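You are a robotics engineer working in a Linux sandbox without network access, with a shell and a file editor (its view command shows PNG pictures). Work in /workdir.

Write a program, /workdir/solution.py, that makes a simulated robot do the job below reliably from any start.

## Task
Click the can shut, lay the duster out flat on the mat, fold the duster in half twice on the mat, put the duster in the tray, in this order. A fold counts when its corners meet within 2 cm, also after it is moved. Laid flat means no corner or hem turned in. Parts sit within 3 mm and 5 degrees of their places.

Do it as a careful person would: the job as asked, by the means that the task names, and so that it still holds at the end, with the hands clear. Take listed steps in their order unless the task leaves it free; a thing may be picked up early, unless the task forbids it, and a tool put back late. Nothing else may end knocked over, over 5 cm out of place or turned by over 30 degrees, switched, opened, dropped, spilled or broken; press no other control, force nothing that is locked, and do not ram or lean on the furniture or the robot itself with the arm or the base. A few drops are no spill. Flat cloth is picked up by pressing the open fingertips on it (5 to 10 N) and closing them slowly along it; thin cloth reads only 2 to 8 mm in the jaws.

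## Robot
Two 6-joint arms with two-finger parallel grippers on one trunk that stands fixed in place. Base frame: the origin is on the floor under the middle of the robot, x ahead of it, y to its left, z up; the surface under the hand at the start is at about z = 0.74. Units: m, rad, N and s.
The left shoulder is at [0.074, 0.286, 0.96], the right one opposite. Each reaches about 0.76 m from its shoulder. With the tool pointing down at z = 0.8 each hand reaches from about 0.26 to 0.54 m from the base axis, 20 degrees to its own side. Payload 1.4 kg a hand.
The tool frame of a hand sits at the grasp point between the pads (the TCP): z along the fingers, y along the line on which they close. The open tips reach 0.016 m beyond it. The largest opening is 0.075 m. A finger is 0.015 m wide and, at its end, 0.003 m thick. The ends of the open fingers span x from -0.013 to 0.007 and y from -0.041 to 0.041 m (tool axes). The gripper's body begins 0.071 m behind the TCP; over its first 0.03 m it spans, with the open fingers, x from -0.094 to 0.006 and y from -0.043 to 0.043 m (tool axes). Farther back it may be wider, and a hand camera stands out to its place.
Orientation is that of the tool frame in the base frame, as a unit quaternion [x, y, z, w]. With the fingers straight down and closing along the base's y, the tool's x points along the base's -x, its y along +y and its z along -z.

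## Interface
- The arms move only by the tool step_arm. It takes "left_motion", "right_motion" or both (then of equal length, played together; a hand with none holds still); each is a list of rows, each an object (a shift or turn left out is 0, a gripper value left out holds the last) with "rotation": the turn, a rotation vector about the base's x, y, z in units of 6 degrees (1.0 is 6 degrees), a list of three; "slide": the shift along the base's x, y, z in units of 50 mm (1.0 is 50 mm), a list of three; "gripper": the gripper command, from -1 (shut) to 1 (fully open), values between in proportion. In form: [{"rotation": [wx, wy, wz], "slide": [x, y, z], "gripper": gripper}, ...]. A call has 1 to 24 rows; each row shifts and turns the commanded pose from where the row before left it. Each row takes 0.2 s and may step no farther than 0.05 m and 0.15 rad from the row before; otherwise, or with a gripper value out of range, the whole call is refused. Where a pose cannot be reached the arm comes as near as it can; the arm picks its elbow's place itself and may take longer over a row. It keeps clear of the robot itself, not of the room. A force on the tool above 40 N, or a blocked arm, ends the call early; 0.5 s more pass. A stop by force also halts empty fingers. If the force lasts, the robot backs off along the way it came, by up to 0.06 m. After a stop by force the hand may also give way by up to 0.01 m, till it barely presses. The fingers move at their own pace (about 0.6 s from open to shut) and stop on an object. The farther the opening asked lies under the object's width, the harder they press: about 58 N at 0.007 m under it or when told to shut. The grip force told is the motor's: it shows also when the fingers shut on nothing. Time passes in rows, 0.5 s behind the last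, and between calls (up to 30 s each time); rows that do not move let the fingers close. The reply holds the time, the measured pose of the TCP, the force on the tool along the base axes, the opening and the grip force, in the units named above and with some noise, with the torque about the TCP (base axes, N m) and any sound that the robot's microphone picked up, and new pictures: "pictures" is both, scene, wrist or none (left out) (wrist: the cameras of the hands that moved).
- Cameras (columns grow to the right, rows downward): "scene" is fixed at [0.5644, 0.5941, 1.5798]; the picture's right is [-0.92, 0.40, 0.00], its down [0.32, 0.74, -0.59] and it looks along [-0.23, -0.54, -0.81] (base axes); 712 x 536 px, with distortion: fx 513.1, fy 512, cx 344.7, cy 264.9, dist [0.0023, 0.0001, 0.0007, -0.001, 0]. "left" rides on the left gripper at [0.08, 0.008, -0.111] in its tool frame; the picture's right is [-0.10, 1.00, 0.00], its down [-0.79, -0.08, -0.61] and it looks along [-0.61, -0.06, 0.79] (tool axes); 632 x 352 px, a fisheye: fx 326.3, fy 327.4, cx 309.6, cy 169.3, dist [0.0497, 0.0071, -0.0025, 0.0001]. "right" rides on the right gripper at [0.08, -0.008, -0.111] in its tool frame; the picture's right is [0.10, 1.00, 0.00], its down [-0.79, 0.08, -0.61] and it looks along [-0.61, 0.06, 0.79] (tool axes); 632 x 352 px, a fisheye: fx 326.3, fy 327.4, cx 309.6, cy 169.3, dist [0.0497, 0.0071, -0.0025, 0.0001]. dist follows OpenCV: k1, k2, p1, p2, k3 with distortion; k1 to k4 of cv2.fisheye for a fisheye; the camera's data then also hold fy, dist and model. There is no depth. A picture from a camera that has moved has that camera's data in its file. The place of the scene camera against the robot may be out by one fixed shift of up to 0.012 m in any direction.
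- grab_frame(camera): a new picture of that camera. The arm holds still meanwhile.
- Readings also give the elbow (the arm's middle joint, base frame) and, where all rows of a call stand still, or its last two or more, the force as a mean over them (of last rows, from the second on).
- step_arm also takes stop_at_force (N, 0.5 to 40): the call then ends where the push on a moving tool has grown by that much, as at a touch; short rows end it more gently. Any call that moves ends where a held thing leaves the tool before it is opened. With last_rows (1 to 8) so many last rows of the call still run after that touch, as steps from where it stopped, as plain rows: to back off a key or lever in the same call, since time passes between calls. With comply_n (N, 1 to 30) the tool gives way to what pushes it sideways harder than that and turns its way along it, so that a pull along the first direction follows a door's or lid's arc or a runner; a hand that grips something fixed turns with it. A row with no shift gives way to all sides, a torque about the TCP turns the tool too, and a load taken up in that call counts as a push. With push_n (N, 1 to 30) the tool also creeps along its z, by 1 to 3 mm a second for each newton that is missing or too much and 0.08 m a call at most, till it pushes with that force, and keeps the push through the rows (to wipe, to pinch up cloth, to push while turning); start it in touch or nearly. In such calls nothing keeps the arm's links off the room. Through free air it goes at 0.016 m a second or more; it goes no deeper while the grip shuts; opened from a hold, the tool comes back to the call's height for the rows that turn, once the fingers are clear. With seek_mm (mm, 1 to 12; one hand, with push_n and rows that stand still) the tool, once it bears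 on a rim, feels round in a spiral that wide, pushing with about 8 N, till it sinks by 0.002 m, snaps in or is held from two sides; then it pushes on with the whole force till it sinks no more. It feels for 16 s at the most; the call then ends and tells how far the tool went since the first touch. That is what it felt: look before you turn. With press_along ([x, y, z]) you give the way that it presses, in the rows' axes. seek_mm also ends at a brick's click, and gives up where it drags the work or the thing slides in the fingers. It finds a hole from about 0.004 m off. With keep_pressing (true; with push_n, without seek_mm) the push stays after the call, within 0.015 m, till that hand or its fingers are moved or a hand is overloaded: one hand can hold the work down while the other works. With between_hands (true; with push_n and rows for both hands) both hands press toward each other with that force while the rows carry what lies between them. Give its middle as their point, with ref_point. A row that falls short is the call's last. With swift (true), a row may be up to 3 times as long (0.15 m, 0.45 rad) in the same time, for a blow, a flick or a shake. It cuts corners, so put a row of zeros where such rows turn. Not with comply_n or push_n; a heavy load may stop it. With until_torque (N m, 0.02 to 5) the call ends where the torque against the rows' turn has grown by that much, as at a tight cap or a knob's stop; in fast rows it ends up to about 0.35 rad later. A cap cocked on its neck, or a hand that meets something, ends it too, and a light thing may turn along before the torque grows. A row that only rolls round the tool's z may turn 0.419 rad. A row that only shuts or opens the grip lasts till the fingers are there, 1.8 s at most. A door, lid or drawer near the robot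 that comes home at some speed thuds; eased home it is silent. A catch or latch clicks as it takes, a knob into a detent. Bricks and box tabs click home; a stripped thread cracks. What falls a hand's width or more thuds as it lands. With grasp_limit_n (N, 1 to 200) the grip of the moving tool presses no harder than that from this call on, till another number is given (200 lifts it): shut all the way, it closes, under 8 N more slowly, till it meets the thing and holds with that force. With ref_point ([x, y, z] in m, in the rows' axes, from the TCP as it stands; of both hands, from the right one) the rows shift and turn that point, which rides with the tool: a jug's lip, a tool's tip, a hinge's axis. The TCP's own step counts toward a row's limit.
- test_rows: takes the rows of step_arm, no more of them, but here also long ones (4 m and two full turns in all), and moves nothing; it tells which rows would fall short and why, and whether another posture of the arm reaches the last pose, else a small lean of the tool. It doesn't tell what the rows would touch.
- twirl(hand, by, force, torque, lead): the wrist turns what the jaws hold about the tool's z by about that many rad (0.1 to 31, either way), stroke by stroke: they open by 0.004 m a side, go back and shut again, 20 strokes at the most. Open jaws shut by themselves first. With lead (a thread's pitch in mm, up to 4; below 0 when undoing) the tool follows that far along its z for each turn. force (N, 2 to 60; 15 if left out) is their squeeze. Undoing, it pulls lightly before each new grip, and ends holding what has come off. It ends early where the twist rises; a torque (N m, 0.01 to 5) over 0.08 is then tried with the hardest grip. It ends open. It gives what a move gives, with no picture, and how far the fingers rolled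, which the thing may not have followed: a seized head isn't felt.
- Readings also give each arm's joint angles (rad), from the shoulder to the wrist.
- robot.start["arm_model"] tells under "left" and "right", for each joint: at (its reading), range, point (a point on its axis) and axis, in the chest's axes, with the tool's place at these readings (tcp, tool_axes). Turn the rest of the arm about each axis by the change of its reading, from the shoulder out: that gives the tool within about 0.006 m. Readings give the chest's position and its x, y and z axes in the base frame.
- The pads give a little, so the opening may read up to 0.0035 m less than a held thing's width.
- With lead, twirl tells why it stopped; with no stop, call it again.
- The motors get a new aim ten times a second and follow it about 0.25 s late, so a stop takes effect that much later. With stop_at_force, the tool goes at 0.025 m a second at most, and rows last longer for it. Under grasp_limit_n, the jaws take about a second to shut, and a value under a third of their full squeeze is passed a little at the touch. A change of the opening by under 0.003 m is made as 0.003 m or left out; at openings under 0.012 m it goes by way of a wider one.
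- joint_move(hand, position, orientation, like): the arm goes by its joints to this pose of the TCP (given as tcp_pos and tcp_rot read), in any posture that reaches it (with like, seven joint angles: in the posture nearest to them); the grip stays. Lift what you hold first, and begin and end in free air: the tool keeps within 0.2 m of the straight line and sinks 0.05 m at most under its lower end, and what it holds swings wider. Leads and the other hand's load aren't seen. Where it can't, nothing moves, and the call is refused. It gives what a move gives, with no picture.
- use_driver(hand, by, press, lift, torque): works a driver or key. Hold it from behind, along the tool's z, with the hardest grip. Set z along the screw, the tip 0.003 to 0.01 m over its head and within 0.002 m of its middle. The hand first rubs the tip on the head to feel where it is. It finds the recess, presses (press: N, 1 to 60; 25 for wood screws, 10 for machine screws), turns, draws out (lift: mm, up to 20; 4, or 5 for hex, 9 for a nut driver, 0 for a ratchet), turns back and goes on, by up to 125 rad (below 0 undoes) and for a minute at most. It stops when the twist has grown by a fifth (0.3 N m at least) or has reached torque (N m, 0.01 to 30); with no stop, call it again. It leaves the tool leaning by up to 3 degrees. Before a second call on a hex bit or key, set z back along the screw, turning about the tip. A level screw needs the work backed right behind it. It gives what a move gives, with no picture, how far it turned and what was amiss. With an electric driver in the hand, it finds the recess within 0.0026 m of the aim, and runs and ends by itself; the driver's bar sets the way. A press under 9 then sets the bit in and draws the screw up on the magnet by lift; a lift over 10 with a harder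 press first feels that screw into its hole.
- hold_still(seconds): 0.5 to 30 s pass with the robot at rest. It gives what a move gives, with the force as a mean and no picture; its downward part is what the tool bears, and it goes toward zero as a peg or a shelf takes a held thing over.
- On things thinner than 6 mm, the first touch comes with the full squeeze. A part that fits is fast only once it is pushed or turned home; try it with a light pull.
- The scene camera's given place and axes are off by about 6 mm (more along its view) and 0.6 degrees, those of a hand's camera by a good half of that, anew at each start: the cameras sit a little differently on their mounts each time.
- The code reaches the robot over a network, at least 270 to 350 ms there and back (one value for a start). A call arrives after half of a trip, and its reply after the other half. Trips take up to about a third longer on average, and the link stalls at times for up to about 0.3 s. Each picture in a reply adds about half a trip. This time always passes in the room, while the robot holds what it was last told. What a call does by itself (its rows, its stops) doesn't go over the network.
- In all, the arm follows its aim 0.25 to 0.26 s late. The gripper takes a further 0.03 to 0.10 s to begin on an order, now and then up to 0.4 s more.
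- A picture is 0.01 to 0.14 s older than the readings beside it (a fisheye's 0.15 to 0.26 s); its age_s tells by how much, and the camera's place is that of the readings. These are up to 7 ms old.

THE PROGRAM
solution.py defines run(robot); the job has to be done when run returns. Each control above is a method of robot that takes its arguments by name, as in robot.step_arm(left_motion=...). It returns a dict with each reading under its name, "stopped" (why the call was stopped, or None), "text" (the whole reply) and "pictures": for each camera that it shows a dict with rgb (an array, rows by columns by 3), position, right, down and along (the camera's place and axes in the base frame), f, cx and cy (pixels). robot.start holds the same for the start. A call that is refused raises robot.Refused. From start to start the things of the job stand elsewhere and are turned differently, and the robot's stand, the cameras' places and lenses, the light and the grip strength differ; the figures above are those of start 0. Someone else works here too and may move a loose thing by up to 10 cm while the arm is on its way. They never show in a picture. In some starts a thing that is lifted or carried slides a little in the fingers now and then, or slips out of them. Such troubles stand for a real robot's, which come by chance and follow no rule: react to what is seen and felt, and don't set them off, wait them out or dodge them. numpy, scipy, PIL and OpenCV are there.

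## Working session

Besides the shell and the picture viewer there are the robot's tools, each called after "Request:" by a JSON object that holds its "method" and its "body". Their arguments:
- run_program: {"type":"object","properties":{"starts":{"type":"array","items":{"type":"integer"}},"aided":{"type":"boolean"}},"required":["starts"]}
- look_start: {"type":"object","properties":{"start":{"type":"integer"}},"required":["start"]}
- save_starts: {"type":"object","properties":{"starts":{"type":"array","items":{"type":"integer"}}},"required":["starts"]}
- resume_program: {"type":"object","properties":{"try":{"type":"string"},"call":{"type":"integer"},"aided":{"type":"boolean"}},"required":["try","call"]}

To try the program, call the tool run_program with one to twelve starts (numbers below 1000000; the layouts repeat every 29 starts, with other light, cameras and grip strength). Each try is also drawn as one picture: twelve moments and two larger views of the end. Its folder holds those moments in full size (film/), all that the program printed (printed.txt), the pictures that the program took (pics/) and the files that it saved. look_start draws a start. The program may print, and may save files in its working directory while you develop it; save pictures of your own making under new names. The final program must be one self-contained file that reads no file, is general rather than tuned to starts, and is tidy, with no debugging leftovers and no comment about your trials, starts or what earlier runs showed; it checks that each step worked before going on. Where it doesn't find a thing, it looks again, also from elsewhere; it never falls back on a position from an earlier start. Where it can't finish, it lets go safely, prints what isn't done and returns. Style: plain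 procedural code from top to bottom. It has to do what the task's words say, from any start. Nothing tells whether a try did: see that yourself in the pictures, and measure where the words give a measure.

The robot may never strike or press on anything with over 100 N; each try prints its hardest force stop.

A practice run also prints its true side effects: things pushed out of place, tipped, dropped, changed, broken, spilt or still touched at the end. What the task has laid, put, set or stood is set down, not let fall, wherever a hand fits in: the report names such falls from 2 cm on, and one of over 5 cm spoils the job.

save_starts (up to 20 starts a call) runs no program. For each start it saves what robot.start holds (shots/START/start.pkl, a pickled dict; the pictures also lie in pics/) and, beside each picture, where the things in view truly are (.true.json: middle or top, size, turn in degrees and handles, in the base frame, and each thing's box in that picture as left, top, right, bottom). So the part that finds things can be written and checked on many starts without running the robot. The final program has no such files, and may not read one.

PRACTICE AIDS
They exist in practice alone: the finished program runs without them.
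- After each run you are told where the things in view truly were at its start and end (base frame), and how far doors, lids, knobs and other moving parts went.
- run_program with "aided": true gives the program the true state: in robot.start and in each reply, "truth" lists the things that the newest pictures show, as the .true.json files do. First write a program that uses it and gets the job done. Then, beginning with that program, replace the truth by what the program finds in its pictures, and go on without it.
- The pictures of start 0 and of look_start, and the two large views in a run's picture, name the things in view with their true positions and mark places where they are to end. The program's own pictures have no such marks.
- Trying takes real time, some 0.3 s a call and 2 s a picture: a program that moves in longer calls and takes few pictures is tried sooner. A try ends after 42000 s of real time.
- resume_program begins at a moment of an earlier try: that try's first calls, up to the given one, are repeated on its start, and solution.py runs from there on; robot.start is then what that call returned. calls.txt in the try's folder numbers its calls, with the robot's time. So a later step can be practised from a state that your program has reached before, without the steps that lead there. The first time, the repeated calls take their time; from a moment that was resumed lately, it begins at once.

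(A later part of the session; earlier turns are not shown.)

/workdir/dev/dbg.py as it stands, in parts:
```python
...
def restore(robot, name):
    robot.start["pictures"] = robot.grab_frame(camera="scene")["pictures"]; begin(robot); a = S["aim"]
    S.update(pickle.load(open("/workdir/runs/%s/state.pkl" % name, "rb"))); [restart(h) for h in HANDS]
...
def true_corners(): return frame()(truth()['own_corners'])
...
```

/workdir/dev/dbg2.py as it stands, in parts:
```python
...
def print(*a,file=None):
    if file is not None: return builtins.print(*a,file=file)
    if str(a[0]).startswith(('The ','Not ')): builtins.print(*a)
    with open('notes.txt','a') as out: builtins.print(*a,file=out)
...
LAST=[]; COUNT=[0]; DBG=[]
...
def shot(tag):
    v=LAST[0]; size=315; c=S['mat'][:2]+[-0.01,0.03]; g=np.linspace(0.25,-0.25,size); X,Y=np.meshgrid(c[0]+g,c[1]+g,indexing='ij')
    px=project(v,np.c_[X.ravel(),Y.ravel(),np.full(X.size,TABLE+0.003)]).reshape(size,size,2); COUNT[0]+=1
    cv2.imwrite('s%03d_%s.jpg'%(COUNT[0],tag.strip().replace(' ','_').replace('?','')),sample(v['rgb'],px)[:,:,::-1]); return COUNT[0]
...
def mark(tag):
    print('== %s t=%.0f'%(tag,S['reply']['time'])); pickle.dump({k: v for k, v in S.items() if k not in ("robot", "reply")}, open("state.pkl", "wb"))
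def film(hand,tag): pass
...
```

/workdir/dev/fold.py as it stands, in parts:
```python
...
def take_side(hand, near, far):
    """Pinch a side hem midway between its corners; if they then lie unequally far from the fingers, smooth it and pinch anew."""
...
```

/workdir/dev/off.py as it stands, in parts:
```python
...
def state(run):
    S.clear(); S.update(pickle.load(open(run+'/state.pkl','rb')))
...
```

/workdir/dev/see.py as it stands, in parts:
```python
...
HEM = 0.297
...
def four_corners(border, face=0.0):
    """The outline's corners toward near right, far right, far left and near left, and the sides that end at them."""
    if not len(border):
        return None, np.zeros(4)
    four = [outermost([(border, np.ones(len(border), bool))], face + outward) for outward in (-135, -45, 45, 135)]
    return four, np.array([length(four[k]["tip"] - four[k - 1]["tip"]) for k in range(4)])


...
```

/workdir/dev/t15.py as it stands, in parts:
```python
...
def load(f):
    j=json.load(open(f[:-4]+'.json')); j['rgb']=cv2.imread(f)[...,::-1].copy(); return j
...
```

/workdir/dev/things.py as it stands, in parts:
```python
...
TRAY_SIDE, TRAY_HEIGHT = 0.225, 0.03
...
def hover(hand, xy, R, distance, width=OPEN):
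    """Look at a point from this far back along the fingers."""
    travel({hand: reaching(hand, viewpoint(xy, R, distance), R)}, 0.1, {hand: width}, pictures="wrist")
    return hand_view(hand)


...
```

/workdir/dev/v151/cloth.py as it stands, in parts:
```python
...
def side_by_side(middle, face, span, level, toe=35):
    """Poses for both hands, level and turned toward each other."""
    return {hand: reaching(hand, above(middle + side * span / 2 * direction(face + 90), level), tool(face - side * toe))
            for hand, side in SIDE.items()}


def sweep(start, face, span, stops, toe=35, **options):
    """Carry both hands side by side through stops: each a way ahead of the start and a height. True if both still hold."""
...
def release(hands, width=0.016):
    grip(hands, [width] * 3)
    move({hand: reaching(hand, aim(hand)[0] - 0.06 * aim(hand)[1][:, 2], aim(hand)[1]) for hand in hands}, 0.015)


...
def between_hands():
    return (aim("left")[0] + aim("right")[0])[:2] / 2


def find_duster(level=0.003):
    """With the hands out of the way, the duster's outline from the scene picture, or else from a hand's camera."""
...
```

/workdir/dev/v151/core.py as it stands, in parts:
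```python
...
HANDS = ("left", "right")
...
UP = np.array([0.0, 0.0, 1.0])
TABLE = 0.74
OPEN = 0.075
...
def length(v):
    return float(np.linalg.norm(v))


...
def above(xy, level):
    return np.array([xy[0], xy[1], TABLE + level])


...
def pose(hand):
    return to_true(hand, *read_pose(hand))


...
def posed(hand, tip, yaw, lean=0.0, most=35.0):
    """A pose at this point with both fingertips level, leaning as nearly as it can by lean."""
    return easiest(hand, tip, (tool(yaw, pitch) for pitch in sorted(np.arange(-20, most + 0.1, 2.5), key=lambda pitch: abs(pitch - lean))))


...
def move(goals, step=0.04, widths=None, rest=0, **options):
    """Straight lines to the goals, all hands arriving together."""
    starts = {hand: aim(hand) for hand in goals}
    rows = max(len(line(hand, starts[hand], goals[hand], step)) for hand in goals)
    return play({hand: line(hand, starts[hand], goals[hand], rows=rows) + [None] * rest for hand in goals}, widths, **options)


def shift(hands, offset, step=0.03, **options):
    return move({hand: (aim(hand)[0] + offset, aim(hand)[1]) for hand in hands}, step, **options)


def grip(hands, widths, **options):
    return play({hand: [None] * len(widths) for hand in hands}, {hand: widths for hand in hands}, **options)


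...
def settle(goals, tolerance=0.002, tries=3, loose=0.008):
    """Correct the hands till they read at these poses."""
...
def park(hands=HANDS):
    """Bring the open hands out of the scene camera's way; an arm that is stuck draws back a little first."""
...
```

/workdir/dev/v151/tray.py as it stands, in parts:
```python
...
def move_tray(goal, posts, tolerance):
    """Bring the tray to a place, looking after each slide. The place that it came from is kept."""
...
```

View /workdir/tmp/a.png

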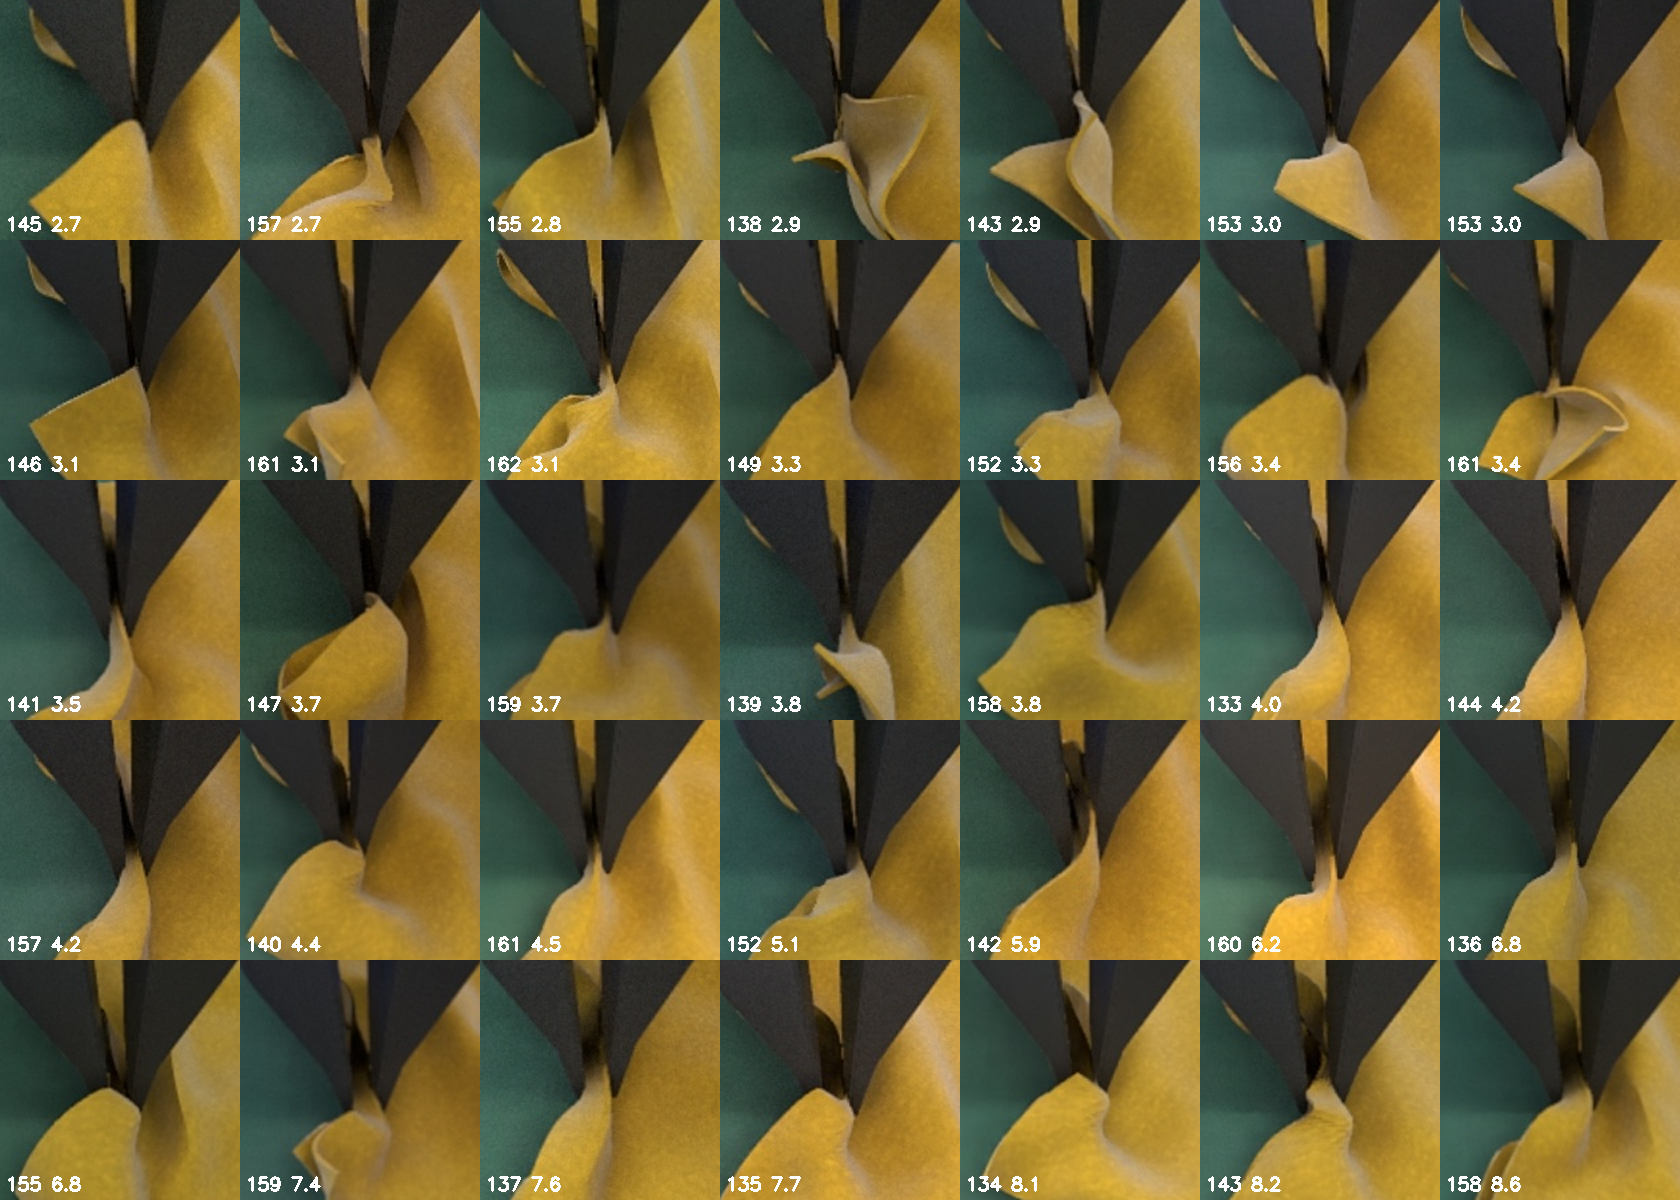

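```bash
cd /workdir/dev; mkdir -p v152; cp core.py things.py can.py tray.py see.py cloth.py fold.py main.py v152/; python3 -c "
import pickle
for n in ('112_start70','138_start70'):
    S=pickle.load(open('/workdir/runs/%s/state.pkl'%n,'rb')); print(S['mat'],S['tray'],S['can'],S.get('span'))"; sed -n 124,128p /workdir/runs/112_start70/calls.txt | cut -c1-100
cat > e68.py <<'P'
V={}; LIMIT=9999
def setup(): pass
def rel(tag):
    c=true_corners()[S["roles"]]*1000-[0,0,740]; shot(tag); print("%.0f"%S["reply"]["time"],tag,"R %d,%d,%d"%tuple(c[1]-c[0]),"L %d,%d,%d"%tuple(c[2]-c[3]),"LR",c[0].round(),"LL",c[3].round(),*[((pose(h)[0]-TABLE*UP)*1000).round() for h in ("right","left")])
def scene(tag):
    COUNT[0]+=1; cv2.imwrite("z%03d_%s.jpg"%(COUNT[0],tag),LAST[0]["rgb"][...,::-1])
def run(robot):
    restore(robot, "138_start70")
    x, y, turn, _, half = S["mat"]
    move_tray(lambda tray: (np.array([0.39, y + half + 0.14]), np.degrees(turn)), np.zeros((0, 3)), 0.012); print(S["tray"])
    four,_=four_corners(find_duster()[0])
    take_side("right", four[0]["tip"], four[1]["tip"]) and take_side("left", four[3]["tip"], four[2]["tip"])
    span = S["span"] = min(length((pose("left")[0] - pose("right")[0])[:2]), HEM - 0.016) - 0.003
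    wall=S["tray"][0][1]-TRAY_SIDE/2+0.003
    start = np.array([0.315, wall+0.035-HEM/2])
    sweep(between_hands(), 0, span, [(0.0, 0.06), (0.0, 0.2)], 90)
    sweep(start, 0, span, [(-0.05, 0.2)], 90); mark("hang"); rel("hang"); scene("hang")
    sweep(start, 0, span, [(-0.045, 0.165), (0.015, 0.115), (0.09, 0.055), (0.125, 0.038)], 90); rel("laid"); scene("laid"); film("left","laid")
    goals=side_by_side(start + [0.13, 0], 0, span-0.008, 0.008, 90); goals["left"]=goals["left"][0]+[0,0.004,0.022],goals["left"][1]; goals["right"]=goals["right"][0]+[0,0.004,0],goals["right"][1]
    move(goals,0.012); settle(goals, 0.002, 2)
    grip(HANDS, [0.016] * 3)
    shift(HANDS, np.array([0.038, 0, 0]), 0.008, rest=1)
    release(HANDS); park(); rel("free"); scene("free"); mark("free")
    spot=np.array([0.375,wall+0.03]); hover("left", spot - [0.035,0], posed("left", above(spot, 0.1), 0)[1], 0.13, OPEN); film("left","end")
P
./m.sh e68.py
```

```text
[ 0.46461815  0.00056975 -0.00464226  0.19151751  0.17493529] (array([0.46591395, 0.32366598]), 0.0) [ 0.39773357 -0.36066786] None
[ 4.65065086e-01  4.61006022e-04 -5.06378684e-03  1.91532266e-01
  1.74888302e-01] (array([0.46591395, 0.32366598]), 0.0) [ 0.39795533 -0.3602895 ] 0.27671406559244555
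124 281.2 s step_arm
125 282.9 s step_arm
126 287.0 s step_arm
127 287.4 s grab_frame
128 288.4 s grab_frame
dups ['play', 'fold_once', 'run', 'report', 'pairs']
shadow cloth in layer_gap
undefined run {'refusal'}
```

Request:
{"method": "resume_program", "body": {"try": "112_start70", "call": 126, "aided": true}}

```text
start 70: the program ran to its end; ended at 398 s after 57 calls; force stops 0; side effects: none; picture: runs/153_start70/film.png
truly, at the start (base frame, m): wax can middle [0.394, -0.357, 0.759], turned -124.0 degrees; wax can lid middle [0.324, -0.249, 0.746], turned -170.0 degrees; duster middle [0.512, -0.221, 0.758], its own corners [[0.452, -0.207, 0.741], [0.44, -0.294, 0.755], [0.557, -0.184, 0.743], [0.491, -0.111, 0.744]], 25% lying open; mat top [0.46, 0.005, 0.74], turned -90.0 degrees; tray top [0.453, 0.266, 0.744], turned -116.0 degrees; crayon middle [0.372, -0.461, 0.748], turned -20.0 degrees; tray middle [0.453, 0.266, 0.755], turned -116.0 degrees
truly, at the end (base frame, m): wax can middle [0.393, -0.356, 0.759], turned -123.0 degrees; wax can lid middle [0.393, -0.356, 0.777], turned -158.0 degrees; duster middle [0.384, 0.096, 0.749], its own corners [[0.311, 0.236, 0.77], [0.318, -0.051, 0.749], [0.323, -0.052, 0.742], [0.313, 0.233, 0.766]], 47% lying open; mat top [0.46, 0.005, 0.74], turned -90.0 degrees; tray top [0.386, 0.32, 0.744], turned -90.0 degrees; tray middle [0.386, 0.32, 0.755], turned -90.0 degrees; crayon middle [0.372, -0.461, 0.748], turned -20.0 degrees
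```

```bash
cd /workdir; ls runs/153_start70; cat runs/153_start70/notes.txt | tail -40; wc -l dev/*.py | tail -80; cat dev/e68.py
```

```text
calls.txt
film
film.png
log.txt
notes.txt
p001_side.pkl
p002_drawn.pkl
p003_side.pkl
p004_drawn.pkl
pics
printed.txt
s005_hang.jpg
s007_laid.jpg
s010_free.jpg
settle.txt
solution.py
state.pkl
w001_side.jpg
w002_drawn.jpg
w003_side.jpg
w004_drawn.jpg
w009_laid.jpg
w012_end.jpg
z006_hang.jpg
z008_laid.jpg
z011_free.jpg
(array([0.392, 0.319]), 0.0)
 ends [(93, 1), (91, 1)]
 pinch right take_side w 46 roll 0.0/-0.9 lean -0 off -3 -5 z 0.5 up 19 o 1.9
 ends [(95, 1), (88, 2)]
 middle r got 2 surplus 2:1
 ends [(99, 1), (91, 2)]
 pinch left take_side w 46 roll 0.0/0.0 lean -0 off 0 -0 z -0.2 up 19 o 2.2
 ends [(97, 2), (91, 1)]
 middle l got 0 surplus 1:1
== hang t=373
373 hang R -5,1,1 L -17,4,2 LR [238. -51.  67.] LL [271. 241.  75.] [262. -40. 200.] [264. 230. 206.]
377 laid R -5,0,6 L -1,3,5 LR [323. -59.   2.] LL [315. 224.  35.] [439. -42.  40.] [437. 227.  40.]
394 free R -4,1,7 L -1,3,4 LR [328. -56.   2.] LL [319. 229.  26.] [ 221. -415.  232.] [218. 409. 234.]
== free t=394
    20 dev/e63.py
    14 dev/e64.py
    14 dev/e65.py
    13 dev/e66.py
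     5 dev/e67.py
    24 dev/e68.py
    10 dev/e7.py
    28 dev/e8.py
    14 dev/e9.py
    11 dev/ed.py
    13 dev/ed1.py
    17 dev/ed2.py
    10 dev/ed3.py
    15 dev/ed4.py
    24 dev/f1.py
    15 dev/f2.py
     4 dev/first.py
    17 dev/fl.py
    16 dev/flats.py
   219 dev/fold.py
   172 dev/fold_mid.py
   131 dev/fold_old.py
   171 dev/fold_two.py
    16 dev/gs.py
    10 dev/hangs.py
    15 dev/held.py
     9 dev/high.py
    14 dev/hyst.py
    21 dev/hyst2.py
    23 dev/laid.py
    11 dev/last.py
    16 dev/lo.py
    70 dev/main.py
     8 dev/misses.py
     8 dev/msk.py
    51 dev/off.py
     4 dev/ov.py
    14 dev/pick.py
    21 dev/pk.py
    11 dev/pp.py
    22 dev/rel.py
    11 dev/rl.py
   146 dev/see.py
    12 dev/sh.py
    17 dev/sheet.py
    19 dev/sk.py
    11 dev/some.py
    11 dev/st.py
     7 dev/t1.py
    10 dev/t10.py
    16 dev/t11.py
    14 dev/t12.py
    11 dev/t13.py
    16 dev/t14.py
    29 dev/t15.py
     8 dev/t2.py
     5 dev/t3.py
    18 dev/t4.py
     9 dev/t5.py
     8 dev/t6.py
    12 dev/t7.py
     9 dev/t8.py
    16 dev/t9.py
   119 dev/things.py
     9 dev/tops.py
    67 dev/tray.py
    10 dev/tw.py
    20 dev/typ.py
    20 dev/ud.py
    22 dev/un.py
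    18 dev/und.py
    18 dev/uv.py
     1 dev/v.py
    51 dev/vis0.py
     9 dev/w2.py
     9 dev/wf.py
     6 dev/wv.py
     6 dev/ww.py
     4 dev/x.py
  4945 total
V={}; LIMIT=9999
def setup(): pass
def rel(tag):
    c=true_corners()[S["roles"]]*1000-[0,0,740]; shot(tag); print("%.0f"%S["reply"]["time"],tag,"R %d,%d,%d"%tuple(c[1]-c[0]),"L %d,%d,%d"%tuple(c[2]-c[3]),"LR",c[0].round(),"LL",c[3].round(),*[((pose(h)[0]-TABLE*UP)*1000).round() for h in ("right","left")])
def scene(tag):
    COUNT[0]+=1; cv2.imwrite("z%03d_%s.jpg"%(COUNT[0],tag),LAST[0]["rgb"][...,::-1])
def run(robot):
    restore(robot, "138_start70")
    x, y, turn, _, half = S["mat"]
    move_tray(lambda tray: (np.array([0.39, y + half + 0.14]), np.degrees(turn)), np.zeros((0, 3)), 0.012); print(S["tray"])
    four,_=four_corners(find_duster()[0])
    take_side("right", four[0]["tip"], four[1]["tip"]) and take_side("left", four[3]["tip"], four[2]["tip"])
    span = S["span"] = min(length((pose("left")[0] - pose("right")[0])[:2]), HEM - 0.016) - 0.003
    wall=S["tray"][0][1]-TRAY_SIDE/2+0.003
    start = np.array([0.315, wall+0.035-HEM/2])
    sweep(between_hands(), 0, span, [(0.0, 0.06), (0.0, 0.2)], 90)
    sweep(start, 0, span, [(-0.05, 0.2)], 90); mark("hang"); rel("hang"); scene("hang")
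    sweep(start, 0, span, [(-0.045, 0.165), (0.015, 0.115), (0.09, 0.055), (0.125, 0.038)], 90); rel("laid"); scene("laid"); film("left","laid")
    goals=side_by_side(start + [0.13, 0], 0, span-0.008, 0.008, 90); goals["left"]=goals["left"][0]+[0,0.004,0.022],goals["left"][1]; goals["right"]=goals["right"][0]+[0,0.004,0],goals["right"][1]
    move(goals,0.012); settle(goals, 0.002, 2)
    grip(HANDS, [0.016] * 3)
    shift(HANDS, np.array([0.038, 0, 0]), 0.008, rest=1)
    release(HANDS); park(); rel("free"); scene("free"); mark("free")
    spot=np.array([0.375,wall+0.03]); hover("left", spot - [0.035,0], posed("left", above(spot, 0.1), 0)[1], 0.13, OPEN); film("left","end")
```

```bash
cd /workdir/dev; cat fold.py main.py
```

```text
# ---------------------------------------------------------------- folding

MEET = 0.02


def hem_ends(view, ends, yaw):
    """A hem's two corners, found near where they are expected, and the place on the hem midway between them."""
    middle = np.mean(ends, axis=0)
    parts = duster_borders(view, middle, 0.19)
    found = [outermost(parts, heading(tip - middle - HEM / 2 * direction(yaw)), tip, 0.035) for tip in ends]
    print(" ends", [c and (round(c["angle"]), round(c["blunt"] * 1000)) for c in found]) #dbg
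    ends = np.array([corner["tip"] if corner else tip for corner, tip in zip(found, ends)])
    middle = ends.mean(0)
    hem = outermost(parts, yaw + 180, middle, 0.02)
    return ends, middle + ((hem["point"] - middle) @ direction(yaw) if hem else 0) * direction(yaw)


def take_side(hand, near, far):
    """Pinch a side hem midway between its corners; if they then lie unequally far from the fingers, smooth it and pinch anew."""
    along, ends, back = unit(far - near), (near, far), 0.003
    yaw = heading(along) - 90 * SIDE[hand]
    for attempt, (inside, width) in enumerate(((0.006, 0.046), (0.008, 0.046), (0.006, 0.048), (0.014, 0.056))):
        spot = np.mean(ends, axis=0)
        view = hover(hand, spot + 0.03 * direction(yaw), posed(hand, above(spot, 0.12), yaw)[1], 0.13)
        ends, spot = hem_ends(view, ends, yaw)
        t = side_truth(view, hand, "side", spot, yaw) #dbg
        spot = spot + inside * direction(yaw) - back * along
        R = posed(hand, above(spot, 0), yaw)[1]
        travel({hand: (above(spot, 0.04), R)}, 0.08, {hand: width})
        if pinch(hand, spot, R, width):
            shift([hand], 0.01 * UP, rest=2, pictures="wrist")
            drawn, _ = hem_ends(hand_view(hand), ends + width / 2 * np.array([along, -along]), yaw)
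            surplus = 2 * (pose(hand)[0][:2] - drawn.mean(0)) @ along
            u = side_truth(views(False)[hand], hand, "drawn", pose(hand)[0][:2], yaw); print(" middle %s got %.0f surplus %.0f:%.0f" % (hand[0], (S["pinched"] - t) @ along * 1000, surplus * 1000, 2000 * (pose(hand)[0][:2] - u) @ along)) #dbg
            if abs(surplus + 0.004) < 0.011 + 0.003 * attempt:
                return True
            back = 0.003 + np.clip(surplus / 8, -0.004, 0.004)
            move({hand: (above(aim(hand)[0], 0.008), R)}, 0.012)
            press([hand], 0, 5, **PRESS)
            grip([hand], width * np.array([0.2, 0.4, 0.6, 0.8, 1, 1, 1]), **PRESS)
    return False


def check_corner(hand, corner, inward, level):
    """Look closely at a folded corner; gives its tip and how far apart its layers end."""
    spot = corner + 0.03 * direction(inward)
    view = hover(hand, spot, posed(hand, above(spot, 0.08), inward)[1], 0.075)
    keep_view(view, hand, sys._getframe(1).f_code.co_name, *layer_gap(view, corner, inward, level), inward, level) #dbg
    return layer_gap(view, corner, inward, level)


def corners_meet(four):
    """Whether the duster's own four corners meet on the mat; one that is rolled back gets two strokes and a second look."""
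    inward = heading(four[2]["tip"] - four[0]["tip"])
    corner, gap = check_corner("right", four[0]["tip"], inward, 0.007)
    if gap > S["meet"]:
        park(["right"])
        for back in (0.05, 0.012):
            iron("left", corner + back * direction(inward), inward + 180)
        park(["left"])
        gap = check_corner("right", corner, inward, 0.007)[1]
    return gap < MEET


def fold_once(four):
    """Lift the duster by the middles of its side hems till its halves hang together, and draw them flat onto the mat."""
    if not (take_side("right", four[0]["tip"], four[1]["tip"]) and take_side("left", four[3]["tip"], four[2]["tip"])):
        set_down()
        steer(four, 90, 0)
        return False
    span = min(length((pose("left")[0] - pose("right")[0])[:2]), HEM - 0.016) - 0.003
    start = np.array([max(0.305, S["mat"][0] - 0.145), S["mat"][1]])
    sweep(between_hands(), 0, span, [(0.0, 0.06), (0.0, 0.2)], 90)
    sweep(start, 0, span, [(-0.05, 0.2)], 90)
    sweep(start, 0, span, [(-0.045, 0.165), (0.015, 0.115), (0.09, 0.045), (0.13, 0.012)], 90)
    settle(side_by_side(start + [0.13, 0], 0, span, 0.008, 90), 0.002, 2)
    grip(HANDS, [0.016] * 3)
    shift(HANDS, np.array([0.038, 0, 0]), 0.008, rest=1)
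    release(HANDS)
    S["doubled"] = -135
    pairs("released") #dbg
    four, _ = four_corners(find_duster()[0])
    return bool(four) and max(check_corner(hand, four[k]["tip"], -45 * SIDE[hand], 0.003)[1] for hand, k in (("left", 3), ("right", 0))) < S["meet"]


def find_strip():
    """The middles of the right and left ends of the duster, if it lies folded once on the mat."""
    border, sure = find_duster()
    four, sides = four_corners(border)
    print("strip? %.3f" % area_of(border), sides, four and [(round(c["angle"]), round(c["blunt"] * 1000)) for c in four]); pairs(" truly") #dbg
    if not (0.44 < area_of(border) < 0.54 and sides[::2].min() > 0.265 and np.abs(sides[1::2] - HEM / 2 + 0.006).max() < 0.02 and beyond_mat(border) < 0.01):
        return None
    return (four[0]["tip"] + four[1]["tip"]) / 2, (four[2]["tip"] + four[3]["tip"]) / 2


def find_end(spot, inward, yaw):
    """Look at an end of the folded duster from above; gives its right and left corners, seen from outside, or None."""
    view = hover("left", spot - 0.035 * direction(yaw), posed("left", above(spot, 0.1), yaw)[1], 0.13, OPEN)
    ends = []
    for side in (-1, 1):
        near = spot + side * HEM / 4 * direction(inward + 90)
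        tips = [c["tip"] for c in corners_in(view, spot, 0.14, 0.004) if abs(wrap(c["inward"] - inward + 45 * side)) < 30
                and 55 < c["angle"] < 125 and max(c["hems"]) > 0.02 and length(c["tip"] - near) < 0.03]
        ends.append(min(tips, key=lambda tip: tip @ direction(inward - 45 * side), default=near))
    print(" end", ends) #dbg
    return ends


def scoop(hand, spot, yaw, step, width, push):
    """One finger pins the layers down; the other slides along the mat and pushes their edges up into a ridge against it."""
    way = direction(yaw - 90)
    middle = spot + (width / 2 - 0.006) * way
    upright = posed(hand, above(middle, 0), yaw, most=40)[1]

    def astride(gap):
        return tilted(upright, way, np.degrees(step / max(gap + 0.003, 0.025)) + 1.1)

    travel({hand: (above(middle - 0.006 * way, 0.046), astride(width))}, 0.06, {hand: width})
    if not (lower(hand, above(middle, 0.011), astride(width)) and press([hand], width, 7, **push)):
        return False
    film(hand, "r%.1f" % np.degrees(pose(hand)[1][2, 1])); trace = ["slid %.0f" % (length(middle - pose(hand)[0][:2]) * 1000)] #dbg
    middle = pose(hand)[0][:2]
    S["pinched"] = middle + (width / 2 - 0.006) * way
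    for gap in np.linspace(width, 0, 6)[1:]:
        ahead = middle + (width - max(gap, 0.006)) / 2 * way - pose(hand)[0][:2]
        goal = aim(hand)[0] + np.r_[ahead, 0], astride(gap) @ pose(hand)[1].T @ aim(hand)[1]
        if not play({hand: line(hand, aim(hand), goal, rows=2)}, {hand: [gap + width / 10, gap]}, **push):
            grip([hand], [opening(hand)] * 4, **push)
            trace.append("STOP") #dbg
        trace.append("%.1f/%.0f/%.0f" % (np.degrees(abs(pose(hand)[1][2, 1]) - abs(astride(gap)[2, 1])), (middle + (width - opening(hand)) / 2 * way - pose(hand)[0][:2]) @ way * 1000, S["reply"][hand + "_wrist_force"][2])) #dbg
    shut([hand], 1)
    print(" scoop", *trace, "o %.1f" % (opening(hand) * 1000)); film(hand, "o%.1f" % (opening(hand) * 1000)) #dbg
    return holding([hand])


def let_go(hand, way):
    """Open the fingers, nudge the ridge that they held over toward the hem and rise."""
    grip([hand], [0.02, 0.03, 0.03, 0.03])
    shift([hand], np.r_[0.02 * way, 0.0], 0.01)
    shift([hand], 0.05 * UP)


def lift_clear(hand, way, yaw, place, thickness):
    """Lift what was scooped up off its place; if it is too thin for all layers, or one stays lying there, lay it back."""
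    start = pose(hand)[0][:2]
    if opening(hand) > thickness:
        carry(hand, start, way, yaw, [(0.025, 0.03), (0.06, 0.055)], pictures="wrist")
        _, log, seen = overhead(hand_view(hand), place, 0.008, 0.002, 0.002)
        print(" behind %.2f seen %.2f" % (colour(log, "yellow").mean(), seen.mean())); film(hand, "lift"); pairs("lifted") #dbg
        if holding([hand]) and (colour(log, "yellow") & seen).sum() < 0.4 * seen.sum() + 3:
            return True
        carry(hand, start, way, yaw, [(0.025, 0.03)])
    carry(hand, start, way, yaw, [(0.0, 0.014)])
    let_go(hand, -way)
    iron(hand, start - 0.045 * way, heading(-way))
    return False


def fold_again(right, left, attempt):
    """Scoop up the strip's left end, carry it over to just short of the right end and smooth its hem out."""
    hand, face, width = "left", heading(left - right), (0.046, 0.056, 0.046)[attempt]
    (d, c), (b, a) = find_end(left, face + 180, face - 90), find_end(right, face, face - 90)
    goal = a + 0.002 * unit(a - b)
    yaw, way, spot = heading(c - d), unit(goal - d), d + (0.42, 0.4, 0.5)[attempt] * (c - d)
    if not (scoop(hand, spot, yaw, 0.0019, width, dict(PRESS, push_n=12))
            and lift_clear(hand, way, yaw, spot + 0.016 * way, (0.0034, 0.0034, 0.0)[attempt])):
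        return False
    start, yaw = S["pinched"], 2 * heading(way) + 180 - yaw
    far = (d + goal - 2 * start) @ way - 0.004
    carry(hand, start, way, yaw, [(0.11, 0.07), (far - 0.06, 0.055), (far - 0.015, 0.022)])
    settle({hand: (above(start + far * way, 0.014), aim(hand)[1])}, 0.002, 2)
    film(hand, "coming"); pairs("coming") #dbg
    let_go(hand, way)
    for share in (0.55, 0.18):
        iron(hand, a + share * (b - a) - 0.008 * way, heading(way))
    return True


def square_corners(border, face=0.0):
    """An outline's corners if it is that of the duster folded twice, else None."""
    print("square? %.3f" % area_of(border), np.array(cv2.minAreaRect(border.astype(np.float32))[1]) if len(border) else [0]); pairs(" truly") #dbg
    if 0.21 < area_of(border) < 0.3 and all(0.13 < side < 0.18 for side in cv2.minAreaRect(border.astype(np.float32))[1]):
        return four_corners(border, face)[0]
    return None


def stow(four, attempt):
    """Take the folded duster by its closed corner, where all layers pull alike, and draw it over the rim into the tray."""
    hand, width = "left", (0.047, 0.052, 0.047)[attempt]
    S["tray"] = search_tray() or S["tray"]
    face, spot = heading(four[2]["tip"] - four[0]["tip"]), four[2]["point"]
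    view = hover(hand, spot + 0.02 * direction(face - 90), posed(hand, above(spot, 0), face - 90, most=40)[1], 0.08)
    corner = outermost(duster_borders(view, spot, 0.1, 0.005), face, spot, 0.04)
    if corner is None or not scoop(hand, corner["point"], face - 90, 0.0024, width, dict(PRESS, push_n=9.5)):
        return False
    pairs("scooped") #dbg
    if opening(hand) < (0.0028, 0.0024, 0.0015)[attempt]:
        release([hand], 0.04)
        return False
    carry(hand, pose(hand)[0][:2], direction(face), face - 90, [(0.0, 0.03), (0.01, 0.045)])
    middle, face = S["tray"][0], wrap(S["tray"][1], 90) + 50
    carry(hand, middle, direction(face), face - 90, [(-0.15, 0.07), (-0.06, 0.09), (0.01, 0.09)])
    pairs("rim") #dbg
    if not holding([hand]):
        return False
    carry(hand, middle, direction(face), face - 90, [(0.04, 0.03), (0.058, 0.01)])
    release([hand], 0.04)
    return True


def lies_in_tray():
    """Whether the duster lies in the tray as a small square whose corners meet."""
    set_down()
    middle, turn = S["tray"]
    four = square_corners(duster_border(overlook("left", middle, 0.2), middle, 0.19, 0.01)[0], turn)
    return (four is not None and length((four[0]["tip"] + four[2]["tip"]) / 2 - middle) < 0.035
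            and check_corner("left", four[0]["tip"], heading(four[2]["tip"] - four[0]["tip"]), 0.012)[1] < S["meet"])


# ---------------------------------------------------------------- the job

STEPS = ("click the can shut", "lay the duster out flat", "fold the duster in half twice", "put the duster in the tray")


def fold_and_stow():
    """One go at the duster, from however it lies. The number of steps that are done is kept up to date."""
    S["done"], four = 1, lay_flat()
    mark("flat %s" % bool(four)) #dbg
    if four is None:
        return
    S["done"] = 2
    if not fold_once(four):
        return
    for attempt in range(3):
        ends = find_strip()
        mark("once") #dbg
        if ends is None or fold_again(*ends, attempt):
            break
    for attempt in range(3):
        four = square_corners(find_duster()[0])
        if four is None or not corners_meet(four):
            S["done"] = 2
            return
        S["done"], four = 3, square_corners(find_duster()[0]) or four
        mark("twice") #dbg
        if stow(four, attempt):
            mark("stowed") #dbg
            S["done"] = 4 if lies_in_tray() else 2
            return


def do_job():
    if not (survey() and close_can()):
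        return
    mark("can") #dbg
    S["done"] = 1
    for attempt in range(10):
        S["meet"] = MEET - max(0.0045 - 0.0015 * attempt, 0.0015)
        if S["reply"]["time"] > LIMIT: break #dbg
        slide_can()
        park()
        clear_mat()
        mark("tray") #dbg
        if "tray" in S:
            fold_and_stow()
        set_down()
        if S["done"] == len(STEPS):
            break
    if "tray_home" in S and not move_tray(lambda tray: S["tray_home"], np.zeros((0, 3)), 0.015):
        print("The tray is not back where it stood.")
    pairs("home") #dbg


def run(robot):
    begin(robot)
    setup() #dbg
    try:
        do_job()
    except robot.Refused as refusal:
        print("The robot refused a move:", refusal)
        for hand in HANDS:
            restart(hand)
        if S["done"] == 0 and "lid_from" in S:
            put_lid_down("right")
        set_down()
    missing = STEPS[S["done"]:]
    print("Not done: " + ", ".join(missing) + "." if missing else "The job is done.")
```

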